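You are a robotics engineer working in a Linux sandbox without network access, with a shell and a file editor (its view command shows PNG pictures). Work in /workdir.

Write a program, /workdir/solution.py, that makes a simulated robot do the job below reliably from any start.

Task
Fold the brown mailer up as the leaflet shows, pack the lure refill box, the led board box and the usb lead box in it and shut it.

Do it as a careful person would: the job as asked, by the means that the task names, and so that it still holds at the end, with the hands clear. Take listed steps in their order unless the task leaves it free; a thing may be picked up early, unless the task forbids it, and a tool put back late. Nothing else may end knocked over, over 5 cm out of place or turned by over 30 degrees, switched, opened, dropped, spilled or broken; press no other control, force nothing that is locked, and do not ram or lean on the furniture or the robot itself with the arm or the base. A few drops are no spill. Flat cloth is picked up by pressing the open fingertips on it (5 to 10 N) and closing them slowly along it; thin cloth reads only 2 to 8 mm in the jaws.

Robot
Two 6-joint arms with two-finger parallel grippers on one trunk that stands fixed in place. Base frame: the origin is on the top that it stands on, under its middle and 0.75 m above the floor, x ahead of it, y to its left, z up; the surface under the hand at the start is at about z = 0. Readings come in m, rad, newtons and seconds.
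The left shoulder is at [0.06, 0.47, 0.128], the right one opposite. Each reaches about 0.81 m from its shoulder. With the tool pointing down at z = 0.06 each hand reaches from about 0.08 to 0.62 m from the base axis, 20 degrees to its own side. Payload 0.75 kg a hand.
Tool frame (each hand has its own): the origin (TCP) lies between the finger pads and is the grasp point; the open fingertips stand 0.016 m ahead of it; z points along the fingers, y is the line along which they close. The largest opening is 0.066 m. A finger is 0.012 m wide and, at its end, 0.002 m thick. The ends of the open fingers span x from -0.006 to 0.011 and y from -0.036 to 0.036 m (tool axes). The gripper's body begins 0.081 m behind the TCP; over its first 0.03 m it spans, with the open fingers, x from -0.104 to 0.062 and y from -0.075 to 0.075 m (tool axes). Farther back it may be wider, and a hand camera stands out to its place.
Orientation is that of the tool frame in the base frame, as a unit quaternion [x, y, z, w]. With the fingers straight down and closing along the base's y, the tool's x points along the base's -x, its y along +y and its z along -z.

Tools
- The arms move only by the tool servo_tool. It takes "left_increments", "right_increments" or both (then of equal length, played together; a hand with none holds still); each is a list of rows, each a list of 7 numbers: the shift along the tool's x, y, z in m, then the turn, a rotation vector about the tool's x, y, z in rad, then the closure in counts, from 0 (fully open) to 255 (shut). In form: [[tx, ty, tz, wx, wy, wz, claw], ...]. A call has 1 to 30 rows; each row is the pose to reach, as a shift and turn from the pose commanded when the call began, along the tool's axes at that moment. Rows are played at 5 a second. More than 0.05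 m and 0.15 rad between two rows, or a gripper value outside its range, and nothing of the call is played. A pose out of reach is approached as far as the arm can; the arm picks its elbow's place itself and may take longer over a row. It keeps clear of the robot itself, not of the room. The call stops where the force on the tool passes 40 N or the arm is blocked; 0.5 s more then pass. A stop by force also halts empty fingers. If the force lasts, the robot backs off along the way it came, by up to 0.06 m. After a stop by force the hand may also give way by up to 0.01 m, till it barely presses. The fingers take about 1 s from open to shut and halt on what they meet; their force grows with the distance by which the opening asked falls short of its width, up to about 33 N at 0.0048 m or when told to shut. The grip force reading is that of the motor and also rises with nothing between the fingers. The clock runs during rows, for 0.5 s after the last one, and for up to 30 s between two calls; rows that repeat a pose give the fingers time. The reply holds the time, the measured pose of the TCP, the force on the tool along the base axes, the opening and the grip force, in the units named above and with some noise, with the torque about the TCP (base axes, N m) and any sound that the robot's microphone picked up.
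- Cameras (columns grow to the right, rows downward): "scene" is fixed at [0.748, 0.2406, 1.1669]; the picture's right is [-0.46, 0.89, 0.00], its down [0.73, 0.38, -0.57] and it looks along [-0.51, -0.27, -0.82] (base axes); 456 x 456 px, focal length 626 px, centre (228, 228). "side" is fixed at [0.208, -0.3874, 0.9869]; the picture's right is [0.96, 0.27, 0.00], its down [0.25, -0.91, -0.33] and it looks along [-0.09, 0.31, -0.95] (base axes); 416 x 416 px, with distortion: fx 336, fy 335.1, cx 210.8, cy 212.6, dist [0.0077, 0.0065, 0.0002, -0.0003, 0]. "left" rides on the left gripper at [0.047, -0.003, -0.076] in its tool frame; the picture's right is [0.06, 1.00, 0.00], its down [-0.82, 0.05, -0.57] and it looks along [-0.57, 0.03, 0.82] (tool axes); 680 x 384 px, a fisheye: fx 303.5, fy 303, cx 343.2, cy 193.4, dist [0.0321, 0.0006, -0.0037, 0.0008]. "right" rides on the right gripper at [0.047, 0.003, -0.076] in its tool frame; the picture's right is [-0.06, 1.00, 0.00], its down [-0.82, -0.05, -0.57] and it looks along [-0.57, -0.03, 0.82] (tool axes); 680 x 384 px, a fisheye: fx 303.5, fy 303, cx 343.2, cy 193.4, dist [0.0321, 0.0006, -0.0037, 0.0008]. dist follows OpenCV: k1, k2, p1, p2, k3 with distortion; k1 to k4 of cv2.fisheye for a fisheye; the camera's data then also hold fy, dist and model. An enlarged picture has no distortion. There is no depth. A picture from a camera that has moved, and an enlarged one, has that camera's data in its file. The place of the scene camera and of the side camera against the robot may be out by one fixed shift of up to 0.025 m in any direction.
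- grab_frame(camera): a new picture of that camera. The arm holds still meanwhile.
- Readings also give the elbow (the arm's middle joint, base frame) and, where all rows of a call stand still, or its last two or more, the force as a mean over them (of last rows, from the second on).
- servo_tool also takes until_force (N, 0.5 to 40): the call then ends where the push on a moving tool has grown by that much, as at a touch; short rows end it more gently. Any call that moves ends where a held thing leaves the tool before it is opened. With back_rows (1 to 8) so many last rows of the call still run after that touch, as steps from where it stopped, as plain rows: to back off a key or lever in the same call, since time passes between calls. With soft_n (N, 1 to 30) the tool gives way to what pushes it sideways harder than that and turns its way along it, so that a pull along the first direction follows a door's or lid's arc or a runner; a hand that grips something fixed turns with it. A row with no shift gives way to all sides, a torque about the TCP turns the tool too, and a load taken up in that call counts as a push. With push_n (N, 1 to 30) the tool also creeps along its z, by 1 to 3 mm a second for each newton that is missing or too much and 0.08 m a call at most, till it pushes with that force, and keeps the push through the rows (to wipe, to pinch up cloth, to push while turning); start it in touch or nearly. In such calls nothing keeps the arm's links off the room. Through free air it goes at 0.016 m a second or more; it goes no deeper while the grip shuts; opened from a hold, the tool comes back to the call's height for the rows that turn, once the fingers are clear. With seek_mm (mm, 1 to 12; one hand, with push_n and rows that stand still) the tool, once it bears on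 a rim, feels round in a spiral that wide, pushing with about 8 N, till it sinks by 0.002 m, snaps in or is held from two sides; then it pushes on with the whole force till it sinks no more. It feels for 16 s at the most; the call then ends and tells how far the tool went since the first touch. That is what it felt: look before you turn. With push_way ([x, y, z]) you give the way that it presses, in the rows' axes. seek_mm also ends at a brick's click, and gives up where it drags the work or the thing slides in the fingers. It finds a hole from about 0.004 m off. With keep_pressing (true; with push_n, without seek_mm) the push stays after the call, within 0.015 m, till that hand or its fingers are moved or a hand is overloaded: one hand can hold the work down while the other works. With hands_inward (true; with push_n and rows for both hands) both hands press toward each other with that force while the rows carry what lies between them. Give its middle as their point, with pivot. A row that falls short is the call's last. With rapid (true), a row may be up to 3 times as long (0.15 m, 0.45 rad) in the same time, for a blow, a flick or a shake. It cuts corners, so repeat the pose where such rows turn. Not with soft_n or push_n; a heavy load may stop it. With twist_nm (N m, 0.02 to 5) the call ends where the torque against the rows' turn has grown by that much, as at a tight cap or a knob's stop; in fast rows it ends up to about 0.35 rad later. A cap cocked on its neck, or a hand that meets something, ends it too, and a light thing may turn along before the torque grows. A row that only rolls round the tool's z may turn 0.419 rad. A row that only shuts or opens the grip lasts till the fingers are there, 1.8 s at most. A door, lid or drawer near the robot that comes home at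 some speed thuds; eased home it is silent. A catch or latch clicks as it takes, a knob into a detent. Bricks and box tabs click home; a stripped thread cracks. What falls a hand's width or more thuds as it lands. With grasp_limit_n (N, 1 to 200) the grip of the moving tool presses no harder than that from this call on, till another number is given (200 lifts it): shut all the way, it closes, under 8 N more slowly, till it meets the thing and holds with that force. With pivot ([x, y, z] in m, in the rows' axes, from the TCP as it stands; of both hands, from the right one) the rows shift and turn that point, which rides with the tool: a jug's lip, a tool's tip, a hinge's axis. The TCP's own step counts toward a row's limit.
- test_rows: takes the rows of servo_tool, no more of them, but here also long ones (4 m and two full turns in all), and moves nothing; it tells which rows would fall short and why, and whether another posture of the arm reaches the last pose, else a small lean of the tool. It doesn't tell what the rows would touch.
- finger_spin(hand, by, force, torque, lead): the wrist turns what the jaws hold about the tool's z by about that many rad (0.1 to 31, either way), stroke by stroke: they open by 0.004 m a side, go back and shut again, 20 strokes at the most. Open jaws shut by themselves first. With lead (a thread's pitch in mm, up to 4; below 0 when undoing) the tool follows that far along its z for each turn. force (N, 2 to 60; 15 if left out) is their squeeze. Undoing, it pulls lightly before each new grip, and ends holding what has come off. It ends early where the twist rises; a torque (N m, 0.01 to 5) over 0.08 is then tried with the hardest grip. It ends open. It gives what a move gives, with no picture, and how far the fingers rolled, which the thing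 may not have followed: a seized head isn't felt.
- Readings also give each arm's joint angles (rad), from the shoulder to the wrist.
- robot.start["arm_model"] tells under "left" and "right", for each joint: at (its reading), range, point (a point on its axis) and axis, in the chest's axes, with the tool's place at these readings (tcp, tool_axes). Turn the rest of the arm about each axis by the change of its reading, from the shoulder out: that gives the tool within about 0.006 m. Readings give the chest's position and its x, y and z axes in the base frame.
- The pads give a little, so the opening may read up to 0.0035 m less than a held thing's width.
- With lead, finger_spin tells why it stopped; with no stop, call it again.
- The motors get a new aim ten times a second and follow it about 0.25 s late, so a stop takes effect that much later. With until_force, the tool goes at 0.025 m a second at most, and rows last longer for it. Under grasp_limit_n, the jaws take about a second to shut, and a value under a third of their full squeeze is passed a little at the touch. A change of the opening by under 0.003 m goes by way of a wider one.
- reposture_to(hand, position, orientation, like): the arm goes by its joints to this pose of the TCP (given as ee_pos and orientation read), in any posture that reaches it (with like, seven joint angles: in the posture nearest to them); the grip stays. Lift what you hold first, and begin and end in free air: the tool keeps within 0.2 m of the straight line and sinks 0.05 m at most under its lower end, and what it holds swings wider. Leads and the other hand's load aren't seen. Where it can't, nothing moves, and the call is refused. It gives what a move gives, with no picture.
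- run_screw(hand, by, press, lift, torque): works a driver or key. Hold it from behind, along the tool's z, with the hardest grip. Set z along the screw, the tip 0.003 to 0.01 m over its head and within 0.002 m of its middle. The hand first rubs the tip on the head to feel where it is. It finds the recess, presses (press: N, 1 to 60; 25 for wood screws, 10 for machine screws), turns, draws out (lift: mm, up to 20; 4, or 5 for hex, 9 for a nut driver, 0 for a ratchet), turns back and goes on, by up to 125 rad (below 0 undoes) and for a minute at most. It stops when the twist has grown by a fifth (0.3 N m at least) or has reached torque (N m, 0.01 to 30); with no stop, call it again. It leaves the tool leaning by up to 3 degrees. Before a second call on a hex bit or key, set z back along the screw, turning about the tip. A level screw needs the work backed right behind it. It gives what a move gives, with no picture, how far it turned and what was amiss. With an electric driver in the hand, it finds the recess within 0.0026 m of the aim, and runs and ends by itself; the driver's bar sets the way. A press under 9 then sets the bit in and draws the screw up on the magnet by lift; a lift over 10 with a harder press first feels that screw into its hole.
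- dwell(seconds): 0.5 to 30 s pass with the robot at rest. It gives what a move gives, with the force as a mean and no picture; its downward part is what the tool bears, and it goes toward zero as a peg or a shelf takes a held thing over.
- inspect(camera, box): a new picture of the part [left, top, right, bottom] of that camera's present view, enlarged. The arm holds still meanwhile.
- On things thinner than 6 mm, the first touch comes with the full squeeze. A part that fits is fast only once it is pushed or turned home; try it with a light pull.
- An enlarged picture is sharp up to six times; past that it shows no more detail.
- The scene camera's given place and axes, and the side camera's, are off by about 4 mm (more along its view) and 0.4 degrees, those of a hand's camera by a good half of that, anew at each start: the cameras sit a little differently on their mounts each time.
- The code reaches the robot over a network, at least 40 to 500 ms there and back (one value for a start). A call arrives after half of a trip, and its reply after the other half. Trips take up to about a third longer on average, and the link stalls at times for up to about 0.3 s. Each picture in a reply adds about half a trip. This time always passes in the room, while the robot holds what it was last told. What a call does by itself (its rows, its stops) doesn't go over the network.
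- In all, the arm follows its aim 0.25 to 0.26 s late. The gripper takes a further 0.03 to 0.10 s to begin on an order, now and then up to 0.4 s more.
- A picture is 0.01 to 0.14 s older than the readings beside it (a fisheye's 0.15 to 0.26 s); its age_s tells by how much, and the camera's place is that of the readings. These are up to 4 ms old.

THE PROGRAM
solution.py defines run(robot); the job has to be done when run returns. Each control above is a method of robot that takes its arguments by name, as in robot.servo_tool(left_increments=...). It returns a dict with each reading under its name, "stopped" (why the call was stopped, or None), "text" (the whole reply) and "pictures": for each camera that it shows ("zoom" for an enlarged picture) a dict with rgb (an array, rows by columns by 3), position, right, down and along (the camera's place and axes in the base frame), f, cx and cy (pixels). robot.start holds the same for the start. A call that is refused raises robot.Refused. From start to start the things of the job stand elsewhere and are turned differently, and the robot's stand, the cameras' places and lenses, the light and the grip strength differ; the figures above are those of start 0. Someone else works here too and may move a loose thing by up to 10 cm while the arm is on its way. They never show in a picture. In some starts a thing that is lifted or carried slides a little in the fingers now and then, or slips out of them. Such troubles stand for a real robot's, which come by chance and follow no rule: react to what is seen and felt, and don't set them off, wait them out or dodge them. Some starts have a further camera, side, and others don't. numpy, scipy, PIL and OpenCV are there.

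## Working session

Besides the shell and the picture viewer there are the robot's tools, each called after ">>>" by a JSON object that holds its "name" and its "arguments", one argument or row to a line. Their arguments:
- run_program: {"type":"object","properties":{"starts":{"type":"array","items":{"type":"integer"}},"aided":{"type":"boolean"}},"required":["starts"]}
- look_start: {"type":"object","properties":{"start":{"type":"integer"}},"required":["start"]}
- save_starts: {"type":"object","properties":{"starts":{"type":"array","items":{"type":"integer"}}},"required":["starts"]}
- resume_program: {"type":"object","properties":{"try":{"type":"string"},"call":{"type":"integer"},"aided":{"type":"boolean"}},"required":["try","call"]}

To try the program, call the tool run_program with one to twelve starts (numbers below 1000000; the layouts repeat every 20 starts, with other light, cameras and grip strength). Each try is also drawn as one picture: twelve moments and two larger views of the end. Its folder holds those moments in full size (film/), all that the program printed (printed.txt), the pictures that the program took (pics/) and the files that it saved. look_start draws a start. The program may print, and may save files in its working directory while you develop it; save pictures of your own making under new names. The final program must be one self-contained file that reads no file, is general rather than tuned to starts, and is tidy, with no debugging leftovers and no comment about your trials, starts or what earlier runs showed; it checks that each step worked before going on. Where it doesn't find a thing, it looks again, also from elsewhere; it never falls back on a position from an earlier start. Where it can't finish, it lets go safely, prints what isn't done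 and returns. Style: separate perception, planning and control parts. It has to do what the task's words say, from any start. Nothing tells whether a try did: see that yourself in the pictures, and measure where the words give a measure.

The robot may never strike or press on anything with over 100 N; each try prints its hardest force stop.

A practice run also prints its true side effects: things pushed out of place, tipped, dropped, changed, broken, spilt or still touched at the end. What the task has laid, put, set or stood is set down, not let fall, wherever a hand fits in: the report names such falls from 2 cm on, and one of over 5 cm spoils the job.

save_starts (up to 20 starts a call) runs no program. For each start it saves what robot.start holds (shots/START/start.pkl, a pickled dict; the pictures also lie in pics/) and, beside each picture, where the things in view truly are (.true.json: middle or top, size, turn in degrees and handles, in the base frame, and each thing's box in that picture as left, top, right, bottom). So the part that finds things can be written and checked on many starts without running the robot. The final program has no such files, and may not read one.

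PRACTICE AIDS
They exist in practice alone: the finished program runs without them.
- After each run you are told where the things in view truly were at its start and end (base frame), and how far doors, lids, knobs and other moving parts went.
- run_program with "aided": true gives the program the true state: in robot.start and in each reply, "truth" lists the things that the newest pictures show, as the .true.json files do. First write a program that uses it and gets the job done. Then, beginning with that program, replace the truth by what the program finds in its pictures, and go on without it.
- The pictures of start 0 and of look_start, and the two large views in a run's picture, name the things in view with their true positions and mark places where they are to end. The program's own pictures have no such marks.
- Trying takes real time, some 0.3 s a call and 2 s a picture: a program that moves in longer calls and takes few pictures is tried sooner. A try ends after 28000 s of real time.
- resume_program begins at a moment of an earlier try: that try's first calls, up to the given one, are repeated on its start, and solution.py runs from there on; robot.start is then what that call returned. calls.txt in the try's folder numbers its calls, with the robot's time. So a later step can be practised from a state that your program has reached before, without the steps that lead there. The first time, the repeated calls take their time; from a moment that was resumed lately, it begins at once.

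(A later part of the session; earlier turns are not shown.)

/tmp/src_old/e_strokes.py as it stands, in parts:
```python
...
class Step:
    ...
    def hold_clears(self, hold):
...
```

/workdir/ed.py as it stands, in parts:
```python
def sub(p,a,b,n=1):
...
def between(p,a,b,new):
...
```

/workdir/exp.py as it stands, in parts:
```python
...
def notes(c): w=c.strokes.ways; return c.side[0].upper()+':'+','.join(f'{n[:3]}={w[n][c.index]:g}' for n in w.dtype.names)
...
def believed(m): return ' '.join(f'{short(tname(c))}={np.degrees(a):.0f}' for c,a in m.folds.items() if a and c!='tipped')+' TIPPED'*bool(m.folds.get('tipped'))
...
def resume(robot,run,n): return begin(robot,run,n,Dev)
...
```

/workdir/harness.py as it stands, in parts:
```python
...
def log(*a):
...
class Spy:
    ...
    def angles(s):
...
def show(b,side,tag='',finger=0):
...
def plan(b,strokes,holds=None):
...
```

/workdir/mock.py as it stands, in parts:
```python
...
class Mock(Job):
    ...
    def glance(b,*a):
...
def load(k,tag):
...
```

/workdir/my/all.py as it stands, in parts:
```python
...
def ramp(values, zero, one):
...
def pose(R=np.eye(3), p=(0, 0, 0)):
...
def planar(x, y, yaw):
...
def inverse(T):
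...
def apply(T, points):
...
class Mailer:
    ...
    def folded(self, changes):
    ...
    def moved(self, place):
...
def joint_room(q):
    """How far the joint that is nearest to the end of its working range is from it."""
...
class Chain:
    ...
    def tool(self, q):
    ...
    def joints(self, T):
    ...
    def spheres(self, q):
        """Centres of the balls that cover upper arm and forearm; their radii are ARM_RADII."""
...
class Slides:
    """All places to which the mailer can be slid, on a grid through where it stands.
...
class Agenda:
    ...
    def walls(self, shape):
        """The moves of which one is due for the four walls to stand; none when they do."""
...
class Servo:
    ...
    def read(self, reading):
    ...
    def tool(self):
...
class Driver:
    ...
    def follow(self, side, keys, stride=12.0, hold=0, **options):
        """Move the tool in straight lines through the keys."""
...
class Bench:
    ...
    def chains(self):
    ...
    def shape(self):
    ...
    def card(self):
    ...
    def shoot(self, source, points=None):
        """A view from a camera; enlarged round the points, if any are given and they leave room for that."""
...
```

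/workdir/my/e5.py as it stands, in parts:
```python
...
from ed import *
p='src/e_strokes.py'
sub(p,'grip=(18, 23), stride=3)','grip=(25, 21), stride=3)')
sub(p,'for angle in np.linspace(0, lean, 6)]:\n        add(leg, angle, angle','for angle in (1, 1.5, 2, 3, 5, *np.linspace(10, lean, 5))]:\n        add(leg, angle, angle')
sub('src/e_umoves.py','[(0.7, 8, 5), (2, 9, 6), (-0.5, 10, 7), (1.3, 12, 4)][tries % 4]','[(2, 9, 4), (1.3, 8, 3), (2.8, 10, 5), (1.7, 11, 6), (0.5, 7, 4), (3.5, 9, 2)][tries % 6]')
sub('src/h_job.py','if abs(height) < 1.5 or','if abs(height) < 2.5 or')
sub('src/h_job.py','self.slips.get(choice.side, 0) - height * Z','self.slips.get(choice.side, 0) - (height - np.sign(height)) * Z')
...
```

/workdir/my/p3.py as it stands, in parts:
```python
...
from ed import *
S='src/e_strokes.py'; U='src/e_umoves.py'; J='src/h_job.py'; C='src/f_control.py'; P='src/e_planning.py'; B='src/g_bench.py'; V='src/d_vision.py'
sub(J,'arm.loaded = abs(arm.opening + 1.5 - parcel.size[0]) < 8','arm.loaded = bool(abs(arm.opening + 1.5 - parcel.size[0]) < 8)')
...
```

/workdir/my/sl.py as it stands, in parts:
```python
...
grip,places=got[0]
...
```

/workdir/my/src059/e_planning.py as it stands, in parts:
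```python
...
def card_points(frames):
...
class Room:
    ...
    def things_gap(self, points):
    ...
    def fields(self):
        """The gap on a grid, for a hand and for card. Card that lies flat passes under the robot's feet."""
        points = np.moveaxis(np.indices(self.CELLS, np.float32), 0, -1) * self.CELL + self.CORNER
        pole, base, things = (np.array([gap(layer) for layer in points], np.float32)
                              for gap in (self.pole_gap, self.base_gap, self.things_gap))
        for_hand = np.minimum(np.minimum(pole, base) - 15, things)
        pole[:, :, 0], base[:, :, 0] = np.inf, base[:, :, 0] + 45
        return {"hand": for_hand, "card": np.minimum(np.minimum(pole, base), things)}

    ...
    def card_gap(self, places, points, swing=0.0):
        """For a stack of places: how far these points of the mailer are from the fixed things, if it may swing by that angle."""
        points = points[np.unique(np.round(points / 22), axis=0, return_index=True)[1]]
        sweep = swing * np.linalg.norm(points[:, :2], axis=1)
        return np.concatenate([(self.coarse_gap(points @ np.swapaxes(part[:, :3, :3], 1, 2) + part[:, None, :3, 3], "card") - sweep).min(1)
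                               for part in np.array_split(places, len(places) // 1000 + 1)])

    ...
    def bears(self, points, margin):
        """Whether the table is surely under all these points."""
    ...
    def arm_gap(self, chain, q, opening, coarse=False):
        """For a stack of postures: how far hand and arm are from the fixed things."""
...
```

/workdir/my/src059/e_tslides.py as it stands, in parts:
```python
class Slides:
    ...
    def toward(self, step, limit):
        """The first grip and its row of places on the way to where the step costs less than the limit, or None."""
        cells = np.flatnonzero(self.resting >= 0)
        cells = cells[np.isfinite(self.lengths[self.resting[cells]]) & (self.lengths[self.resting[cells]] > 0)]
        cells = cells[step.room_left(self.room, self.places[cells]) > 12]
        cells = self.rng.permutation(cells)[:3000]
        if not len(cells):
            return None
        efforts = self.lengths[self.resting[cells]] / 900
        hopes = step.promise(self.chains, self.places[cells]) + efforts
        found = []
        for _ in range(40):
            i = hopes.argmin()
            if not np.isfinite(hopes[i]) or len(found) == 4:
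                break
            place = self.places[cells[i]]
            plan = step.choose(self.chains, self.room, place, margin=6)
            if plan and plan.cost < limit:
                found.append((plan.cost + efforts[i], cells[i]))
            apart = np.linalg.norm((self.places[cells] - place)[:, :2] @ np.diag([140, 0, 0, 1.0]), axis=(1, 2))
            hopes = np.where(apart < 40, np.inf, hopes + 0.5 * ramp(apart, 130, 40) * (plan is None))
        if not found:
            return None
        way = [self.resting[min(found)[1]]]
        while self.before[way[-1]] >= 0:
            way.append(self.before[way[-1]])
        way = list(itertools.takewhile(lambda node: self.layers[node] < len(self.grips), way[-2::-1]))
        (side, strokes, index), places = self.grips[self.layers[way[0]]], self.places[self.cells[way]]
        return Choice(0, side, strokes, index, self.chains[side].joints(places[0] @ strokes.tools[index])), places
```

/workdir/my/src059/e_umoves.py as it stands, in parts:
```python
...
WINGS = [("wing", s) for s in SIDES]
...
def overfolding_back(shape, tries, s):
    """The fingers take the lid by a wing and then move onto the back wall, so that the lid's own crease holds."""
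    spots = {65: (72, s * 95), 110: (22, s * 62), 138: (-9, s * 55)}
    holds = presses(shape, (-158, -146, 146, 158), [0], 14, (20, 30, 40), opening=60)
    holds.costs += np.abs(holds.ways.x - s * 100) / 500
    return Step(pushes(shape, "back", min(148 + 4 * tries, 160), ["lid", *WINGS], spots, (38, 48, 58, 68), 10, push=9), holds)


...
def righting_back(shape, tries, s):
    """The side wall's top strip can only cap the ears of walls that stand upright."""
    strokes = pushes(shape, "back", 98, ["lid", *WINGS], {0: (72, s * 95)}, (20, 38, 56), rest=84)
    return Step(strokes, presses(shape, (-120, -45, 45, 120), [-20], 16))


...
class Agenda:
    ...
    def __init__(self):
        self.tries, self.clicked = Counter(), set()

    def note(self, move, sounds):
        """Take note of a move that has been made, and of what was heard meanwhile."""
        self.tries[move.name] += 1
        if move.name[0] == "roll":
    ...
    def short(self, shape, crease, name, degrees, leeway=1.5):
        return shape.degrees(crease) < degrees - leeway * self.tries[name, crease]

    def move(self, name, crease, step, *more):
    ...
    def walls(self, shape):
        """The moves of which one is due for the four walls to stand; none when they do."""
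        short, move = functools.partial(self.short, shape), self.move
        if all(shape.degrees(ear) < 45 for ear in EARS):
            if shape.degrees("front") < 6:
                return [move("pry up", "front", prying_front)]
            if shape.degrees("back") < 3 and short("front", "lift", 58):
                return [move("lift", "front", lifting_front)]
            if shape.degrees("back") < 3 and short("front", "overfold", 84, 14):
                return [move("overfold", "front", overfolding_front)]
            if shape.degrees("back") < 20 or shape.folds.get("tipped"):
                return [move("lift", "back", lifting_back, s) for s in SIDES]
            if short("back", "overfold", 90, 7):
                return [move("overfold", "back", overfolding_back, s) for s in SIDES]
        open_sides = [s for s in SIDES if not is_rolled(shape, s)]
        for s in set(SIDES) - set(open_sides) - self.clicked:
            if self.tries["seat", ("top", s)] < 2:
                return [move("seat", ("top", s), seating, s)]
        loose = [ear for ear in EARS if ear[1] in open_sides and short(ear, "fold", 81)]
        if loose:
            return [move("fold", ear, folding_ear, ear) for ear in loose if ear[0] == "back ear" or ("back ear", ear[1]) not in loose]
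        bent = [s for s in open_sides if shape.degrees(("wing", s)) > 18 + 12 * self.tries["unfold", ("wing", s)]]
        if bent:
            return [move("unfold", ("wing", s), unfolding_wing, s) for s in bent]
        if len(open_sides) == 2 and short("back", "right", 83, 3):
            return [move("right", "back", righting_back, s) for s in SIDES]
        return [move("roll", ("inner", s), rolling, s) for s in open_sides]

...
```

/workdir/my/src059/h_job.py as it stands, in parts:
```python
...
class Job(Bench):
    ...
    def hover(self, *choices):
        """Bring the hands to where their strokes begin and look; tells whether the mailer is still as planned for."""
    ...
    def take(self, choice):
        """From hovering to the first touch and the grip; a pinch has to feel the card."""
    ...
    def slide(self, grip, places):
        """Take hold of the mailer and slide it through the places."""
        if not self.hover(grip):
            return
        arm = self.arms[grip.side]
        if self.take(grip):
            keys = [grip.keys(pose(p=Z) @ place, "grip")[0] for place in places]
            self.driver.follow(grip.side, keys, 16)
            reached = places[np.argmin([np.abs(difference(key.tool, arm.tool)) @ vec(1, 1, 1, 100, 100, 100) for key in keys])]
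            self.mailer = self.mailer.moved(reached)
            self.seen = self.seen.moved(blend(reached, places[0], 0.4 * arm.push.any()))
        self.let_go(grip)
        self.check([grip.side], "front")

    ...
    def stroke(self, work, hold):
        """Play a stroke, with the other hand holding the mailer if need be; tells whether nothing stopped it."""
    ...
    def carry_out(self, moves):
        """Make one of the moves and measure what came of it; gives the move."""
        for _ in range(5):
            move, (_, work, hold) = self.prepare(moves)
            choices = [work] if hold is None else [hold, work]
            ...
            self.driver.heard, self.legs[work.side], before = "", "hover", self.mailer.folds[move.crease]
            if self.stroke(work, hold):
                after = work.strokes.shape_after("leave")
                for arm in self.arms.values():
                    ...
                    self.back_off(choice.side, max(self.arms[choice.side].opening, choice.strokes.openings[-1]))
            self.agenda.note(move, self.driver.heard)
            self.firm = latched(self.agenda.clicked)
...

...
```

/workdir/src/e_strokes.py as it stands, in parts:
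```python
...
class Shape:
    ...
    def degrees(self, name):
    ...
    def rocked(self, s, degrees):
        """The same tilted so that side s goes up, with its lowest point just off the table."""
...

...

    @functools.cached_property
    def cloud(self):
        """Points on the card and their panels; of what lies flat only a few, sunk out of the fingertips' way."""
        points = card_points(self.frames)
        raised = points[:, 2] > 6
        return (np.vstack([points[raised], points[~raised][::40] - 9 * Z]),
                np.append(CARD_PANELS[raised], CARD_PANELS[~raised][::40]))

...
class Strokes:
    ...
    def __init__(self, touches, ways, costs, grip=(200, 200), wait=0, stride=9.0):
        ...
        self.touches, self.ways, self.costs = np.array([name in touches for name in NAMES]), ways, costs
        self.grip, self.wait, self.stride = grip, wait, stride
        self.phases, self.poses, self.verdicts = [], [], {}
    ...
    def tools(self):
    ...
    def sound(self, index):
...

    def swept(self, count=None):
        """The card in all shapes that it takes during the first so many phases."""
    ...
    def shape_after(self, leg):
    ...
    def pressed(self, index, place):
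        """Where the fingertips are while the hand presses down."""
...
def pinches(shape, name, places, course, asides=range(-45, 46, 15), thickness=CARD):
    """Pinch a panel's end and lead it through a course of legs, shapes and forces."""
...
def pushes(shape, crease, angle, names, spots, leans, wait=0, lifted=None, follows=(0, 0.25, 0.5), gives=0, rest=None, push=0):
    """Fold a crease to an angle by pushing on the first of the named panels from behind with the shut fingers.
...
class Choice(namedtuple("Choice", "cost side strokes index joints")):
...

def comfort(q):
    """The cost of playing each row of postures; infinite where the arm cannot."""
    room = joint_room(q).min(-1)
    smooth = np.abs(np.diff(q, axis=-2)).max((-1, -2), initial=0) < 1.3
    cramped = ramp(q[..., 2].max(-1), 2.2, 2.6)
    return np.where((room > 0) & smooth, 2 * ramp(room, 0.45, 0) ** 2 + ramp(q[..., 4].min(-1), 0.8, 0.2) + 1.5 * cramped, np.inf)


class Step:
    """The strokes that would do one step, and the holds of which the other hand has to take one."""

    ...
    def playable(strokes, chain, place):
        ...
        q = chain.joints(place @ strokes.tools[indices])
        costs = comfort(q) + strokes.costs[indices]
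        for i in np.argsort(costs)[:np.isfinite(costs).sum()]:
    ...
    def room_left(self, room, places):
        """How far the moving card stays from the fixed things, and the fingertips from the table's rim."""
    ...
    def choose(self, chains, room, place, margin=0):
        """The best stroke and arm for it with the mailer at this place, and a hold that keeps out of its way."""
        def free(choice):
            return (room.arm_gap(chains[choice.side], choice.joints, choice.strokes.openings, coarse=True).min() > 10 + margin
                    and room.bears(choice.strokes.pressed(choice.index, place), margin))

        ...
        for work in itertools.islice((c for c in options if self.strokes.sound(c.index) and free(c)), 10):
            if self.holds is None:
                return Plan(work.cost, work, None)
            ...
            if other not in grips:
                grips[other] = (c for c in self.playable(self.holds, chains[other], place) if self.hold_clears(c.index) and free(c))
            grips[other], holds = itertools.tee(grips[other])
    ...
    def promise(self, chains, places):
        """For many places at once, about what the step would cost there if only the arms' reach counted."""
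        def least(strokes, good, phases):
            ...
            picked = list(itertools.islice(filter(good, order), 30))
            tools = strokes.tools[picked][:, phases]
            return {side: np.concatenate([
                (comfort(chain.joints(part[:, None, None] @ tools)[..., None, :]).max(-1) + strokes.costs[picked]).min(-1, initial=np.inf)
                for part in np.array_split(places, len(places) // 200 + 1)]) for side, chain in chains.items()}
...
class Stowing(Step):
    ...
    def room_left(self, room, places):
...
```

```bash
cd /workdir && cat ed.py; for f in $(grep -l "leant" runs/05[5-9]*/out.txt); do awk '/^ plan|^ slide|fetch|locate/{p=$0} /leant/{print substr(p,1,30)}' $f | uniq; done; python3 - <<'E'
from ed import *
sub('src/e_planning.py','''        """The gap on a grid, for a hand and for card. Card that lies flat passes under the robot's feet."""''',
'''        """The gap on a grid, for a hand and for card.

        Card that lies flat passes under the robot's feet; it is kept farther off the board, whose corner it would drag along.
        """''')
sub('src/e_planning.py','''        pole[:, :, 0], base[:, :, 0] = np.inf, base[:, :, 0] + 45
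        return {"hand": for_hand, "card": np.minimum(np.minimum(pole, base), things)}''','''        pole[:, :, 0] = base[:, :, 0] = np.inf
        return {"hand": for_hand, "card": np.minimum(np.minimum(pole, base), things - 13)}''')
sub('src/e_strokes.py','''    def swept(self, count=None):''','''    def arm_clears(self, balls):
        """Whether the arm, given by its balls in each phase, passes over the card."""
        return all((cdist(phase.shape.cloud[0][::2], arm[6:]) - ARM_RADII[6:]).min() > -phase.shape.brush / 3
                   for arm, phase in zip(balls, self.phases))

    def swept(self, count=None):''')
sub('src/e_strokes.py','''            return (room.arm_gap(chains[choice.side], choice.joints, choice.strokes.openings, coarse=True).min() > 10 + margin
                    and room.bears(choice.strokes.pressed(choice.index, place), margin))''','''            chain, strokes = chains[choice.side], choice.strokes
            return (room.arm_gap(chain, choice.joints, strokes.openings, coarse=True).min() > 10 + margin
                    and room.bears(strokes.pressed(choice.index, place), margin)
                    and strokes.arm_clears(apply(inverse(place), chain.spheres(choice.joints)) - margin / 2 * Z))''')
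sub('src/e_strokes.py','''def comfort(q):
    """The cost of playing each row of postures; infinite where the arm cannot."""''','''def comfort(q, strains):
    """The cost of playing each row of postures, where a cramped one weighs by its strain; infinite where the arm cannot."""''')
sub('src/e_strokes.py','''    cramped = ramp(q[..., 2].max(-1), 2.2, 2.6)''','''    cramped = (strains * ramp(q[..., 2], 2.2, 2.6)).max(-1)''')
sub('src/e_strokes.py','''0.8, 0.2) + 1.5 * cramped, np.inf)''','''0.8, 0.2) + cramped, np.inf)''')
sub('src/e_strokes.py','''costs = comfort(q) + strokes''','''costs = comfort(q, strokes.strains) + strokes''')
sub('src/e_strokes.py','''            tools = strokes.tools[picked][:, phases]
            return {side: np.concatenate([
                (comfort(chain.joints(part[:, None, None] @ tools)[..., None, :]).max(-1) + strokes.costs[picked]).min(-1, initial=np.inf)''','''            tools, strains, costs = strokes.tools[picked][:, phases], strokes.strains[phases, None], strokes.costs[picked]
            return {side: np.concatenate([
                (comfort(chain.joints(part[:, None, None] @ tools)[..., None, :], strains).max(-1) + costs).min(-1, initial=np.inf)''')
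sub('src/e_strokes.py','''    @functools.cached_property
    def above_table(self):''','''    @functools.cached_property
    def strains(self):
        """For each phase, how bad a cramped arm is: it reads too much force, and is stopped in a hard push."""
        return vec(*(1.5 + 5 * (self.hard and phase.force.any()) for phase in self.phases))

    @functools.cached_property
    def above_table(self):''')
sub('src/e_strokes.py','''        self.grip, self.wait, self.stride = grip, wait, stride''','''        self.grip, self.wait, self.stride, self.hard = grip, wait, stride, False''')
sub('src/e_umoves.py','''    return Step(pushes(shape, "back", min(148 + 4 * tries, 160), ["lid", *WINGS], spots, (38, 48, 58, 68), 10, push=9), holds)''','''    strokes = pushes(shape, "back", min(148 + 4 * tries, 160), ["lid", *WINGS], spots, (38, 48, 58, 68), 10, push=9)
    strokes.hard = True
    return Step(strokes, holds)''')
sub('src/e_umoves.py','''(20, 38, 56), rest=84)''','''(20, 38, 56), min(10 * tries, 30), rest=84)''')
sub('src/e_umoves.py','''        self.tries, self.clicked = Counter(), set()

    def note(self, move, sounds):
        """Take note of a move that has been made, and of what was heard meanwhile."""
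        self.tries[move.name] += 1''','''        self.tries, self.broken, self.clicked = Counter(), Counter(), set()

    def note(self, move, whole, sounds):
        """Take note of a move that has been made wholly or broken off, and of what was heard meanwhile."""
        self.tries[move.name] += 1
        self.broken[move.name] += not whole''')
sub('src/e_umoves.py','''degrees - leeway * self.tries[name, crease]''','''degrees - leeway * (self.tries[name, crease] - 0.6 * self.broken[name, crease])''')
sub('src/e_umoves.py','''            if short("back", "overfold", 90, 7):''','''            if short("back", "overfold", 87, 2.5):''')
sub('src/h_job.py','''            if self.stroke(work, hold):
                after''','''            if whole := self.stroke(work, hold):
                after''')
sub('src/h_job.py','''self.agenda.note(move, self.driver.heard)''','''self.agenda.note(move, whole, self.driver.heard)''')
E
cat mock.py
```

```text
def sub(p,a,b,n=1):
    s=open(p).read(); assert a in s,(p,a); open(p,'w').write(s.replace(a,b) if n==0 else s.replace(a,b,n))
def between(p,a,b,new):
    s=open(p).read(); i=s.index(a); j=s.index(b,i) if b else len(s); open(p,'w').write(s[:i]+new+s[j:])
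 plan ('roll', ('inner', 1)) 0
 plan ('fold', ('front ear', -
 plan ('roll', ('inner', -1)) 
 plan ('roll', ('inner', 1)) 1
 plan ('roll', ('inner', 1)) 2
 plan ('fold', ('front ear', -
 plan ('roll', ('inner', -1)) 
 plan ('roll', ('inner', 1)) 1
"""offline: plan the whole job on ideal kinematics.  python3 mock.py 0 1 2"""
from exp import *
import exp,harness,sys
exp.log=harness.log=dev.print=log=builtins.print
ROOMS={**pickle.load(open('my/rooms0.pkl','rb')),**pickle.load(open('my/rooms1.pkl','rb'))}
class FakeDriver(Driver):
    def __init__(s,robot):
        Driver.__init__(s,robot); s.t=0
    def play(s,side,rows,free=False,**o):
        a=s.arms[side]; c=a.commands(rows,o.get('rapid')); s.t+=.2*len(c)+.8; a.command=c[-1][1]
        if joint_room(np.array([r.q for r in rows])).min()<-.15: log('   OUT OF RANGE',side)
        a.aim=a.read_q=rows[-1].q; a.grip,a.push,a.squeeze=rows[-1][1:]; a.opening=a.grip; s.heard+='click click'; a.read_pose=a.command; return True
class R:
    n=0; Refused=KeyError
    def __init__(s,k): s.start=pickle.load(open(f'shots/{k}/start.pkl','rb'))
    def dwell(s,seconds): pass
    def grab_frame(s,camera): return s.start
    def inspect(s,camera,box): return {'pictures':{'zoom':s.start['pictures'][camera]}}
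class Mock(Job):
    def __init__(b,k):
        Job.__init__(b,R(k)); b.driver=FakeDriver(b.robot); b.arms=b.driver.arms; T=truth_of(k); b.T=T
        b.mailer=b.seen=Mailer(tpose(T['brown mailer'])); b.room=Room(b.mailer.place,tpose(T['spares board']) if 'spares board' in T else ROOMS[k][0],ROOMS[k][1],b.first_hands); b.slid=0; b.costs=[]
        for s in SHOULDERS: b.driver.swing(s,[b.parked(s)],OPEN)
    def glance(b,*a):
        if os.environ.get('S') and any(x.loaded for x in b.arms.values()): m=b.mailer; Job.glance(b,*a); b.mailer=m
        b.seen=b.mailer; b.driver.t+=1; return True
    def check(b,sides,crease):
        if os.environ.get('N'):
            r=b.noise; f={c:a+rad(r.normal(0,2)) for c,a in b.mailer.folds.items() if c==crease and c not in b.firm and .2<a and not(c=='lid')}
            b.mailer=b.mailer.moved(b.mailer.place@planar(*r.normal(0,(3,4,.025)))).folded(f)
        b.glance()
    noise=np.random.default_rng(int(os.environ.get('N',0)))
    def observe(b,*a): b.park(*SHOULDERS); b.seen=b.mailer
    def locate(b,p,near):
        if p.name in b.T: return pose(p=12*Z)@tpose(b.T[p.name])@planar(0,0,np.pi/2)
        return pose(p=12*Z)@b.room.board@planar(0,88*(PARCELS.index(p)-1),np.pi/2)
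    def shoot(b,*a):
        if not os.environ.get('S'): return None
        v=Job.shoot(b,*a); return v
    def prepare(b,moves):
        t=time.process_time(); mv,p=Job.prepare(b,moves); b.costs.append(round(p.cost,1))
        if V: log(' plan',mv.name,round(p.cost,2),*[notes(c) for c in p[1:] if c],f'{time.process_time()-t:.0f}s t={b.driver.t:.0f}')
        return mv,p
    def slide(b,grip,places):
        b.slid+=1
        if V: log(' slide',notes(grip),xyt(places[0]),'->',xyt(places[-1]),len(places))
        Job.slide(b,grip,places)
    def travel(b,goals,*a):
        t=time.process_time(); r=Job.travel(b,goals,*a)
        if not r and V: log('  no travel',list(goals),a,round(time.process_time()-t))
        return r
V=os.environ.get('V')
def fake_finder(): dev.find_parcel=lambda views,parcel,near,*a: Found(1,near)
def save(b,f):
    r=b.robot; b.robot=b.driver.robot=None; fs=b.firsts; b.firsts=None; pickle.dump(b.__dict__,open(f,'wb')); b.robot=b.driver.robot=r; b.firsts=fs
def load(k,tag):
    b=Mock(k); r,fs=b.robot,b.firsts; b.__dict__.update(pickle.load(open(f'my/m{k}{tag}.pkl','rb'))); b.robot=b.driver.robot=r; b.firsts=fs; return b
if __name__=='__main__':
  import mock
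  for k in map(int,sys.argv[1:]):
    b=mock.Mock(k); t=time.process_time(); r='ok'
    fake_finder()
    try:
        b.work_off(b.agenda.walls); save(b,f'my/m{k}w.pkl'); b.costs.append(f'|{b.slid}|')
        for p in PARCELS: b.pack(p)
        b.costs.append(f'|{b.slid}|'); b.shut()
    except Trouble as e: r='TROUBLE '+str(e)+' | '+believed(b.mailer)
    save(b,f'my/m{k}.pkl')
    log(k,r,xyt(b.mailer.place),'slides',b.slid,f'sim {b.driver.t:.0f} cpu {time.process_time()-t:.0f}',*b.costs,flush=True)
```

```bash
cd /workdir && nproc; (N=1 V=1 timeout 170 python3 mock.py 6 0 2 > my/ma.txt 2>&1 &  N=1 V=1 timeout 170 python3 mock.py 4 13 11 > my/mb.txt 2>&1; wait); grep -hE "^[0-9]+ |Error|RANGE" my/ma.txt my/mb.txt; sed -n 1,36p my/ma.txt | sed 's/[a-z]*=//g' | cut -c1-110
```

```text
2
6 ok [ 126.3 -156.1  -46.8] slides 13 sim 886 cpu 61 0.0 0.6 1.2 0.0 0.8 2.7 2.2 2.5 2.0 0.8 5.2 0.8 0.6 0.4 2.5 |10| 0.0 0.0 0.0 |11| 0.6 0.7 0.7 1.3
0 ok [ 180.  -185.8  -24.8] slides 12 sim 803 cpu 48 0.1 0.8 1.0 0.4 0.9 2.0 2.0 2.8 0.9 1.4 1.1 1.7 0.6 3.8 |7| 0.3 0.0 0.0 |8| 0.0 0.0 0.8 2.4
2 ok [380.8 142.3 115.4] slides 11 sim 805 cpu 53 0.8 0.0 0.0 0.0 0.7 1.4 1.4 1.3 1.3 0.5 1.1 0.6 1.3 1.6 1.7 |6| 0.0 0.0 0.0 |7| 0.4 0.2 0.6 0.1
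4 ok [318.4 -52.7  98.7] slides 13 sim 839 cpu 46 0.2 0.3 0.4 0.4 0.7 1.5 1.3 1.2 1.1 2.0 0.4 0.7 1.7 1.1 2.5 |8| 0.0 0.0 0.0 |9| 0.0 1.0 0.7 1.1
13 ok [ 153.6 -130.8  -44.6] slides 12 sim 835 cpu 56 0.5 1.5 1.9 1.3 1.0 2.7 2.4 1.7 1.6 2.4 0.6 0.5 0.6 0.3 2.9 |8| 0.0 0.0 0.0 |9| 0.5 0.3 0.7 2.1
11 ok [389.    8.1  74.2] slides 9 sim 750 cpu 37 0.0 0.0 0.0 0.0 1.4 1.6 1.4 1.5 1.5 1.0 1.3 0.5 0.5 1.3 0.4 |5| 0.0 0.0 0.0 |6| 0.4 0.0 1.0 0.6
 plan ('pry up', 'front') 0.05 R:-103,-10,-1 1s 4
 plan ('lift', 'front') 0.58 R:-62,-16,-1 0s 25
 plan ('lift', 'front') 1.21 R:62,-16,-1 0s 40
 plan ('overfold', 'front') 0.01 R:-45,0,-1 0s 59
 slide R:40,0,-1 [ 107.7 -184.4   52.6] -> [ 167.7 -104.4 -167.4] 15
 plan ('lift', 'back') 0.8 R:135,52,90,0,0 L:60,0,-1 2s 96
 slide R:-40,0,1 [ 169.7 -106.1 -166.3] -> [ 209.7 -146.1    3.7] 20
 plan ('overfold', 'back') 2.73 L:60,68,0,0.25,0 R:-158,0,180,40,180 9s 159
 slide R:-40,0,1 [ 204.3 -138.6    1.5] -> [ 204.3 -118.6   11.5] 2
 plan ('overfold', 'back') 2.24 L:45,48,180,0,0 R:-158,0,180,40,180 8s 210
 plan ('overfold', 'back') 2.49 L:45,48,180,0,0 R:-158,0,180,40,0 7s 239
 slide R:40,0,-1 [ 202.9 -116.    11.2] -> [ 202.9 -156.   131.2] 14
 plan ('fold', ('back ear', -1)) 1.99 R:195,51,315,0.45,20 L:150,-20,240,16,0 4s 287
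 plan ('fold', ('front ear', -1)) 0.81 R:60,0,1 L:125,-20,90,0,180 1s 315
 slide R:-40,0,-1 [ 198.1 -158.1  127.8] -> [  58.1 -158.1   27.8] 12
 plan ('fold', ('back ear', 1)) 5.18 L:15,44,180,0.3,0 R:-150,0,30,0,180 8s 360
 slide R:-40,0,-1 [  62.9 -165.6   25.8] -> [222.9 -85.6  -4.2] 10
 plan ('fold', ('front ear', 1)) 0.83 R:60,0,-1 L:-125,-20,180,0,180 2s 410
 slide R:-40,0,-1 [222.6 -79.7  -3.6] -> [162.6 -59.7 -23.6] 4
 plan ('right', 'back') 0.63 L:150,38,45,0,0 R:120,-20,330,16,0 4s 452
 slide R:-40,0,1 [160.8 -58.4 -22.9] -> [ 200.8 -138.4 -142.9] 18
 slide L:-40,0,1 [ 196.4 -133.6 -144.6] -> [ 176.4 -173.6  135.4] 9
 plan ('roll', ('inner', -1)) 0.42 R:-12,0,-1 L:-60,-12,-1 3s 515
 slide R:40,0,1 [ 174.5 -170.7  136.6] -> [ 194.5 -210.7  -83.4] 15
 plan ('roll', ('inner', 1)) 2.48 R:0,-10,-1 L:45,24,-1 5s 575
 slide R:-40,0,1 [ 192.  -204.   -81.8] -> [212.  -84.  158.2] 13
 plan ('pack', 'lure refill box') 0.0 L:20,1 1s 636
 plan ('pack', 'led board box') 0.0 L:20,1 0s 664
 plan ('pack', 'usb lead box') 0.0 L:20,1 0s 690
 plan ('fold', ('wing', -1)) 0.56 R:15,0,-1 L:-60,0,-1 0s 718
 slide R:-40,0,-1 [208.4 -85.  160. ] -> [ 208.4 -125.    50. ] 12
 plan ('fold', ('wing', 1)) 0.73 L:30,0,-1 R:46,0,-1 1s 769
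 plan ('fold', 'tuck') 0.65 R:-40,0,1 L:89,0,0,36,0 0s 795
 slide R:-10,-40,-1 [ 203.2 -125.9   51.7] -> [ 123.2 -165.9  -48.3] 27
 plan ('close', 'lid') 1.27 R:0,0,1 L:0,56,0,-1 3s 852
6 ok [ 126.3 -156.1  -46.8] slides 13 sim 886 cpu 61 0.0 0.6 1.2 0.0 0.8 2.7 2.2 2.5 2.0 0.8 5.2 0.8 0.6 0.4 2
```

```bash
cd /workdir && cat > my/bf.py <<'E'
import sys; sys.path.insert(0,'/workdir')
from exp import *
P=builtins.print
run,n=sys.argv[1].split(':')
b,_=pickle.load(open(f'runs/{run}/st/{n}.pkl','rb')); b.agenda.broken=Counter()
mv=b.agenda.walls(b.shape); P([m.name for m in mv],believed(b.mailer),xyt(b.mailer.place))
step=mv[0].step(b.shape)
S=Slides(b.shape,b.mailer.place,b.chains,b.room,b.rng)
cells=np.flatnonzero(S.resting>=0); P(len(cells))
cells=cells[np.isfinite(S.lengths[S.resting[cells]])]; P(len(cells))
cells=cells[step.room_left(b.room,S.places[cells])>12]; P(len(cells))
t=time.time(); h=step.promise(b.chains,S.places[cells]); P('promise',time.time()-t); e=S.lengths[S.resting[cells]]/900
out=[]; t=time.time()
for k,i in enumerate(np.argsort(h)[:260]):
    if time.time()-t>25: break
    p=step.choose(b.chains,b.room,S.places[cells[i]],margin=6)
    out.append((p.cost if p else np.inf,k,i,p))
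P(len(out),sum(np.isfinite(o[0]) for o in out),time.time()-t)
for c,k,i,p in sorted(out,key=lambda o:o[0])[:8]: P(round(c,2),k,xyt(S.places[cells[i]]),round(h[i],2),round(e[i],2),*[notes(x) for x in (p or [0])[1:] if x])
P('first'); 
for c,k,i,p in out[:8]: P(round(c,2),k,xyt(S.places[cells[i]]),round(h[i],2),round(e[i],2))
E
python3 my/bf.py 059_start46:232 > my/ma.txt 2>&1 & python3 my/bf.py 059_start46:323 > my/mb.txt 2>&1; wait; cat my/ma.txt my/mb.txt| sed 's/[a-z]*=//g'; cat my/fm3.py
```

```text
[('fold', ('back ear', 1))] FW76 BW71 LFE93 LBE93 RBE-13 [ 200.3 -149.1  140.2]
1878
1770
1494
promise 0.33957934379577637
260 1 13.059237480163574
4.22 160 [ 220.3 -149.1  -19.8] 2.12 0.97 R:0,58,135,0.3,0 L:-150,-20,180,0,180
inf 0 [ 180.3 -129.1  140.2] 1.13 0.49
inf 1 [ 180.3 -109.1  140.2] 1.16 0.66
inf 2 [180.3 -89.1 140.2] 1.18 1.22
inf 3 [200.3 -69.1 150.2] 1.19 0.79
inf 4 [200.3 -49.1 160.2] 1.19 0.97
inf 5 [200.3 -69.1 160.2] 1.19 0.56
inf 6 [220.3 -69.1 150.2] 1.19 0.78
first
inf 0 [ 180.3 -129.1  140.2] 1.13 0.49
inf 1 [ 180.3 -109.1  140.2] 1.16 0.66
inf 2 [180.3 -89.1 140.2] 1.18 1.22
inf 3 [200.3 -69.1 150.2] 1.19 0.79
inf 4 [200.3 -49.1 160.2] 1.19 0.97
inf 5 [200.3 -69.1 160.2] 1.19 0.56
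inf 6 [220.3 -69.1 150.2] 1.19 0.78
inf 7 [ 160.3 -109.1  140.2] 1.22 0.75
[('roll', ('inner', 1))] FW86 BW86 LFE90 LBE90 LOW90 LWT80 LIW99 RFE96 RBE89 RWT3 [ 207.1 -190.2  108.4]
2887
2821
1934
promise 0.11057472229003906
260 0 1.3288872241973877
inf 0 [187.1 -70.2 -51.6] 0.68 2.21
inf 1 [167.1 -70.2 -51.6] 0.78 2.06
inf 2 [167.1 -50.2 -51.6] 0.79 2.34
inf 3 [ 107.1 -170.2   78.4] 0.84 2.93
inf 4 [167.1 -90.2 -51.6] 0.86 1.95
inf 5 [  87.1 -170.2   68.4] 0.87 2.3
inf 6 [  27.1 -130.2   28.4] 0.9 2.45
inf 7 [187.1 -90.2 -51.6] 0.91 1.9
first
inf 0 [187.1 -70.2 -51.6] 0.68 2.21
inf 1 [167.1 -70.2 -51.6] 0.78 2.06
inf 2 [167.1 -50.2 -51.6] 0.79 2.34
inf 3 [ 107.1 -170.2   78.4] 0.84 2.93
inf 4 [167.1 -90.2 -51.6] 0.86 1.95
inf 5 [  87.1 -170.2   68.4] 0.87 2.3
inf 6 [  27.1 -130.2   28.4] 0.9 2.45
inf 7 [187.1 -90.2 -51.6] 0.91 1.9
import sys; sys.path.insert(0,'/workdir')
from exp import *
P=builtins.print
def probe(b,st):
    S=st.strokes; n=len(S.ways); idx=np.random.default_rng(0).permutation(n)[:300]
    r=[n,'table',S.above_table.sum(),'sound',sum(bool(S.sound(i)) for i in idx),'/',len(idx)]
    if st.holds: h=np.random.default_rng(0).permutation(len(st.holds.ways))[:300]; r+=['holds',sum(bool(st.hold_clears(i)) for i in h),'/',len(h)]
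    p=st.choose(b.chains,b.room,b.mailer.place); return r+[p and round(p.cost,2)]
if __name__=='__main__':
  b,_=pickle.load(open('runs/052_start0/st/214.pkl','rb'))
  for ch in ({},{'back':90},{('back ear',-1):-10},{'front':80},{'back':85,'front':80}):
    P(ch,*probe(b,folding_ear(b.shape.but(ch),0,('back ear',-1))))
  b,_=pickle.load(open('runs/052_start2/st/279.pkl','rb')); P(believed(b.mailer))
  for ch in ({},{('wing',-1):0}):
    P(ch,*probe(b,folding_ear(b.shape.but(ch),0,('front ear',-1))))
```

```bash
cd /workdir && sed -i 's/np.argsort(h)\[:260\]/b.rng.permutation(np.flatnonzero(h<3))/; s/t>25/t>20/; /^P(.first/,$d' my/bf.py; python3 my/bf.py 059_start46:232 > my/ma.txt 2>&1 & python3 my/bf.py 059_start46:323 > my/mb.txt 2>&1; wait; cat my/ma.txt my/mb.txt| sed 's/[a-z]*=//g'; python3 my/tb.py
```

```text
[('fold', ('back ear', 1))] FW76 BW71 LFE93 LBE93 RBE-13 [ 200.3 -149.1  140.2]
1878
1770
1494
promise 0.2940373420715332
359 1 17.03085708618164
4.22 334 [ 220.3 -149.1  -19.8] 2.12 0.97 R:0,58,135,0.3,0 L:-150,-20,180,0,180
inf 0 [160.3 -49.1 -29.8] 1.83 1.21
inf 1 [ 200.3 -109.1  -19.8] 2.14 0.98
inf 2 [ 180.3 -109.1  150.2] 1.61 0.52
inf 3 [ 200.3 -169.1  -49.8] 2.24 1.02
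inf 4 [200.3 -69.1 150.2] 1.19 0.79
inf 5 [ 120.3 -209.1  130.2] 1.87 0.58
inf 6 [ 160.3 -149.1  150.2] 2.37 0.75
[('roll', ('inner', 1))] FW86 BW86 LFE90 LBE90 LOW90 LWT80 LIW99 RFE96 RBE89 RWT3 [ 207.1 -190.2  108.4]
2887
2821
1934
promise 0.10658574104309082
194 0 1.0416154861450195
inf 0 [ 187.1 -110.2  -71.6] 2.58 1.92
inf 1 [ 127.1 -190.2   88.4] 1.68 1.93
inf 2 [ 187.1 -170.2  168.4] 2.37 1.5
inf 3 [167.1 -50.2 -51.6] 0.79 2.34
inf 4 [   7.1 -150.2   28.4] 2.14 1.9
inf 5 [ 127.1 -130.2  -41.6] 2.5 2.13
inf 6 [ 167.1 -170.2  -61.6] 1.84 1.85
inf 7 [ 147.1 -170.2  -71.6] 2.86 1.84
```

View /workdir/my/g.png

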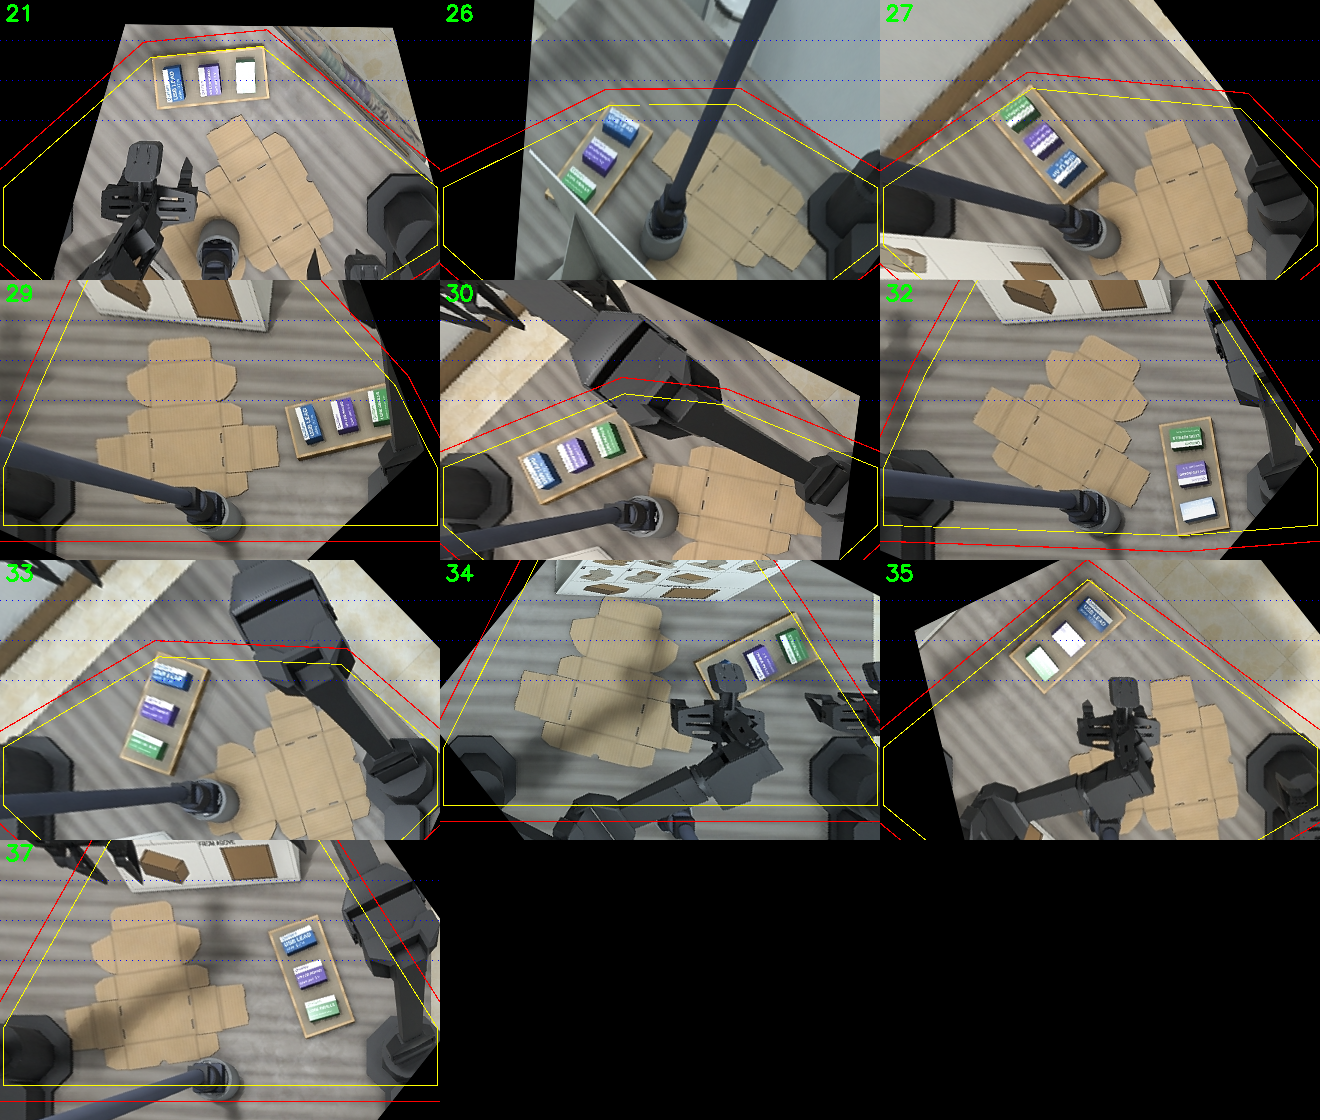

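```bash
cd /workdir && python3 - <<'E'
from ed import *
sub('src/e_planning.py','''        """The gap on a grid, for a hand and for card.

        Card that lies flat passes under the robot's feet; it is kept farther off the board, whose corner it would drag along.
        """''','''        """The gap on a grid, for a hand and for card. Card that lies flat passes under the robot's feet.

        Swinging card is kept farther off the board, whose corner it would drag along.
        """''')
sub('src/e_planning.py','''        return {"hand": for_hand, "card": np.minimum(np.minimum(pole, base), things - 13)}''','''        robot = np.minimum(pole, base)
        return {"hand": for_hand, "card": np.minimum(robot, things), "swinging card": np.minimum(robot + 4, things - 11)}''')
sub('src/e_planning.py','''        sweep = swing * np.linalg.norm(points[:, :2], axis=1)
''','''        sweep, of = swing * np.linalg.norm(points[:, :2], axis=1), "swinging card" if swing else "card"
''')
sub('src/e_planning.py','''part[:, None, :3, 3], "card") - sweep)''','''part[:, None, :3, 3], of) - sweep)''')
between('src/e_strokes.py','    def arm_clears(self, balls):','    def swept(','''    def forearm_gap(self, balls):
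        """How far the forearm, given by the arm's balls in each phase, stays from the card."""
        return min((cdist(phase.shape.cloud[0][::3], arm[6:]) - ARM_RADII[6:]).min() for arm, phase in zip(balls, self.phases))

''')
between('src/e_strokes.py','        def free(choice):','            if self.holds is None:','''        def usable(choices, sound):
            def surcharge(choice):
                chain, strokes = chains[choice.side], choice.strokes
                if not (room.bears(strokes.pressed(choice.index, place), margin) and sound(choice.index)
                        and room.arm_gap(chain, choice.joints, strokes.openings, coarse=True).min() > 10 + margin):
                    return np.inf
                return 1.5 * ramp(strokes.forearm_gap(apply(inverse(place), chain.spheres(choice.joints))), margin / 2, -25)

            return surcharged(choices, surcharge)

        if self.room_left(room, place[None])[0] < -3:
            return None
        options = heapq.merge(*(self.playable(self.strokes, chains[side], place) for side in self.sides), key=lambda c: c.cost)
        grips, best = {}, None
        for work in itertools.islice(usable(options, self.strokes.sound), 10):
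''')
sub('src/e_strokes.py','''(c for c in self.playable(self.holds, chains[other], place) if self.hold_clears(c.index) and free(c))''','''usable(self.playable(self.holds, chains[other], place), self.hold_clears)''')
sub('src/e_strokes.py','''class Step:
''','''def surcharged(choices, surcharge):
    """Choices that come sorted by cost, sorted anew with a surcharge that is worked out only as far as needed."""
    waiting = []
    for count, choice in enumerate(choices):
        while waiting and waiting[0][0] <= choice.cost:
            yield heapq.heappop(waiting)[2]
        if np.isfinite(cost := choice.cost + surcharge(choice)):
            heapq.heappush(waiting, (cost, count, choice._replace(cost=cost)))
    yield from (entry[2] for entry in sorted(waiting))


class Step:
''')
sub('src/e_tslides.py','''        found = []
        for _ in range(40):
            i = hopes.argmin()
            if not np.isfinite(hopes[i]) or len(found) == 4:
                break''','''        found, least = [], limit
        for attempt in range(110):
            i = hopes.argmin()
            if not np.isfinite(hopes[i]) or least < 2.6 and (len(found) >= 4 or attempt >= 40):
                break''')
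sub('src/e_tslides.py','''                found.append((plan.cost + efforts[i], cells[i]))
''','''                found.append((plan.cost + efforts[i], cells[i]))
                least = min(least, plan.cost)
''')
sub('mock.py',"        b.glance()\n    noise","        if crease=='back' and 75<np.degrees(b.mailer.folds['back'])<83 and b.agenda.tries['overfold','back']==1 and not b.agenda.tries['right','back']: b.mailer=b.mailer.folded({'back':rad(89)})\n        b.glance()\n    noise")
sub('mock.py',"        b.slid+=1\n","        b.slid+=1; g=min(b.room.things_gap(apply(p,card_points(b.shape.frames))).min() for p in places[1:])\n        if g<30: b.costs.append(f'<{g:.0f}>')\n")
E
(N=1 V=1 timeout 200 python3 mock.py 6 0 10 > my/ma.txt 2>&1 &  N=1 V=1 timeout 200 python3 mock.py 7 13 15 > my/mb.txt 2>&1; wait); grep -hE "^[0-9]+ |Error|RANGE" my/ma.txt my/mb.txt
```

```text
6 ok [ 186.5 -197.   -28.6] slides 10 sim 776 cpu 50 0.0 0.6 1.2 0.0 <29> 0.8 <30> 2.6 <25> 1.8 1.7 <28> 4.3 0.8 0.8 1.0 3.9 |7| 0.0 0.0 0.0 |8| 0.8 0.3 0.9 1.9
0 ok [  94.3 -175.9  -47.4] slides 10 sim 765 cpu 41 0.1 0.7 0.9 0.4 <17> 1.1 <12> 2.4 <12> 1.7 1.2 <18> 2.8 1.1 0.8 <27> 0.8 3.0 |7| 0.4 0.0 0.0 |8| 0.0 1.3 0.9 1.1
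10 ok [212.6 -72.5  33.7] slides 10 sim 759 cpu 52 1.8 1.6 1.0 1.0 0.9 2.6 1.9 1.3 1.5 1.5 0.7 1.4 2.7 |8| 0.0 0.0 0.0 |9| 1.5 0.0 1.2 2.0
7 ok [ 231.5 -173.4  -20.9] slides 13 sim 813 cpu 45 <26> 0.6 1.5 1.7 1.1 <20> 1.1 <13> <12> 2.7 <16> 1.4 1.2 2.5 1.4 1.0 0.4 <23> 4.3 |10| 0.0 0.0 0.0 |11| 1.3 0.3 0.7 1.9
13 ok [ 256.1 -114.8   39.3] slides 10 sim 751 cpu 44 0.5 1.4 1.9 1.3 1.3 2.8 1.4 1.4 1.8 0.6 0.8 0.3 <28> 2.9 |8| 0.0 0.0 0.0 |9| 0.1 0.1 0.8 1.2
15 ok [ 162.     0.9 -108.5] slides 10 sim 739 cpu 33 0.7 1.6 0.8 0.3 1.0 1.6 1.2 1.9 0.8 0.8 1.6 1.5 0.8 |7| 0.0 0.0 0.0 |8| 0.7 0.0 2.0 1.0
```

```bash
cd /workdir && python3 - <<'E'
from ed import *
s=open('src/e_tslides.py').read()
s+='''

def sliding_keys(grip, places, chain, room):
    """The keys of a slide. Where a flat side wall passes close to the board, the mailer is tilted so that it goes over it."""
    shape = grip.strokes.shape_after("grip")
    points, keys = card_points(shape.frames), [grip.keys(pose(p=Z) @ place, "grip")[0] for place in places]
    for s in SIDES if keys[0].opening == CARD else ():
        flat = points[(s * points[:, 0] > TOP_X) & (points[:, 2] < 12)]
        spots = np.array([apply(place, flat) for place in places])
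        board, pole = (gap(spots).min(1, initial=np.inf) for gap in (room.things_gap, room.pole_gap))
        for i in range(1, len(places) - 1):
            tilted = grip.keys(pose(p=-3 * Z) @ places[i] @ shape.rocked(s, 4.5).place, "grip")[0]
            if board[i - 1:i + 2].min() < 30 and pole[i] > 10 and joint_room(chain.joints(tilted.tool)) > 0:
                keys[i] = tilted
    return keys
'''
open('src/e_tslides.py','w').write(s)
sub('src/h_job.py','''[grip.keys(pose(p=Z) @ place, "grip")[0] for place in places]''','''sliding_keys(grip, places, arm.chain, self.room)''')
E
cat > solution.py <<'E'
import sys; sys.path.insert(0,'/workdir')
from exp import *
@guarded
def run(robot):
    b=resume(robot,'059_start46',187); b.agenda.broken=Counter()
    S=pinches(b.shape,"front",(-40,40),[],(-30,0,30)); w=S.ways; i=np.flatnonzero((w.along==40)&(w.aside==0)&(w.flip==-1))[0]
    P=[(229,-79),(229,-99),(209,-119),(209,-139),(209,-159),(229,-170),(229,-180),(209,-190),(209,-190),(189,-195),(189,-210),(189,-219),(189,-199),(189,-179),(209,-159)]
    places=np.array([planar(x,y,rad(9.8+10*k)) for k,(x,y) in enumerate(P)]); ch=b.chains['right']
    grip=Choice(0,'right',S,i,ch.joints(places[0]@S.tools[i]))
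    keys=sliding_keys(grip,places,ch,b.room); log([round(k.tool[2,3]) for k in keys],[round(b.room.things_gap(apply(p,card_points(b.shape.frames))).min()) for p in places])
    b.hover(grip); b.take(grip)
    for i,j in ((0,8),(8,15)):
        b.driver.follow('right',keys[i:j],16); b.mailer=b.mailer.moved(places[j-1]); show(b,'right')
        v=b.shoot('scene'); cv2.imwrite(f'g{j}.png',v.rgb[:,:,::-1].astype(np.uint8)); log(xyt(places[j-1]),b.robot.angles(),[b.robot.truth.get(k+' inner wall',{}).get('centre') for k in('left','right')])
E
```

```text
(no output)
```

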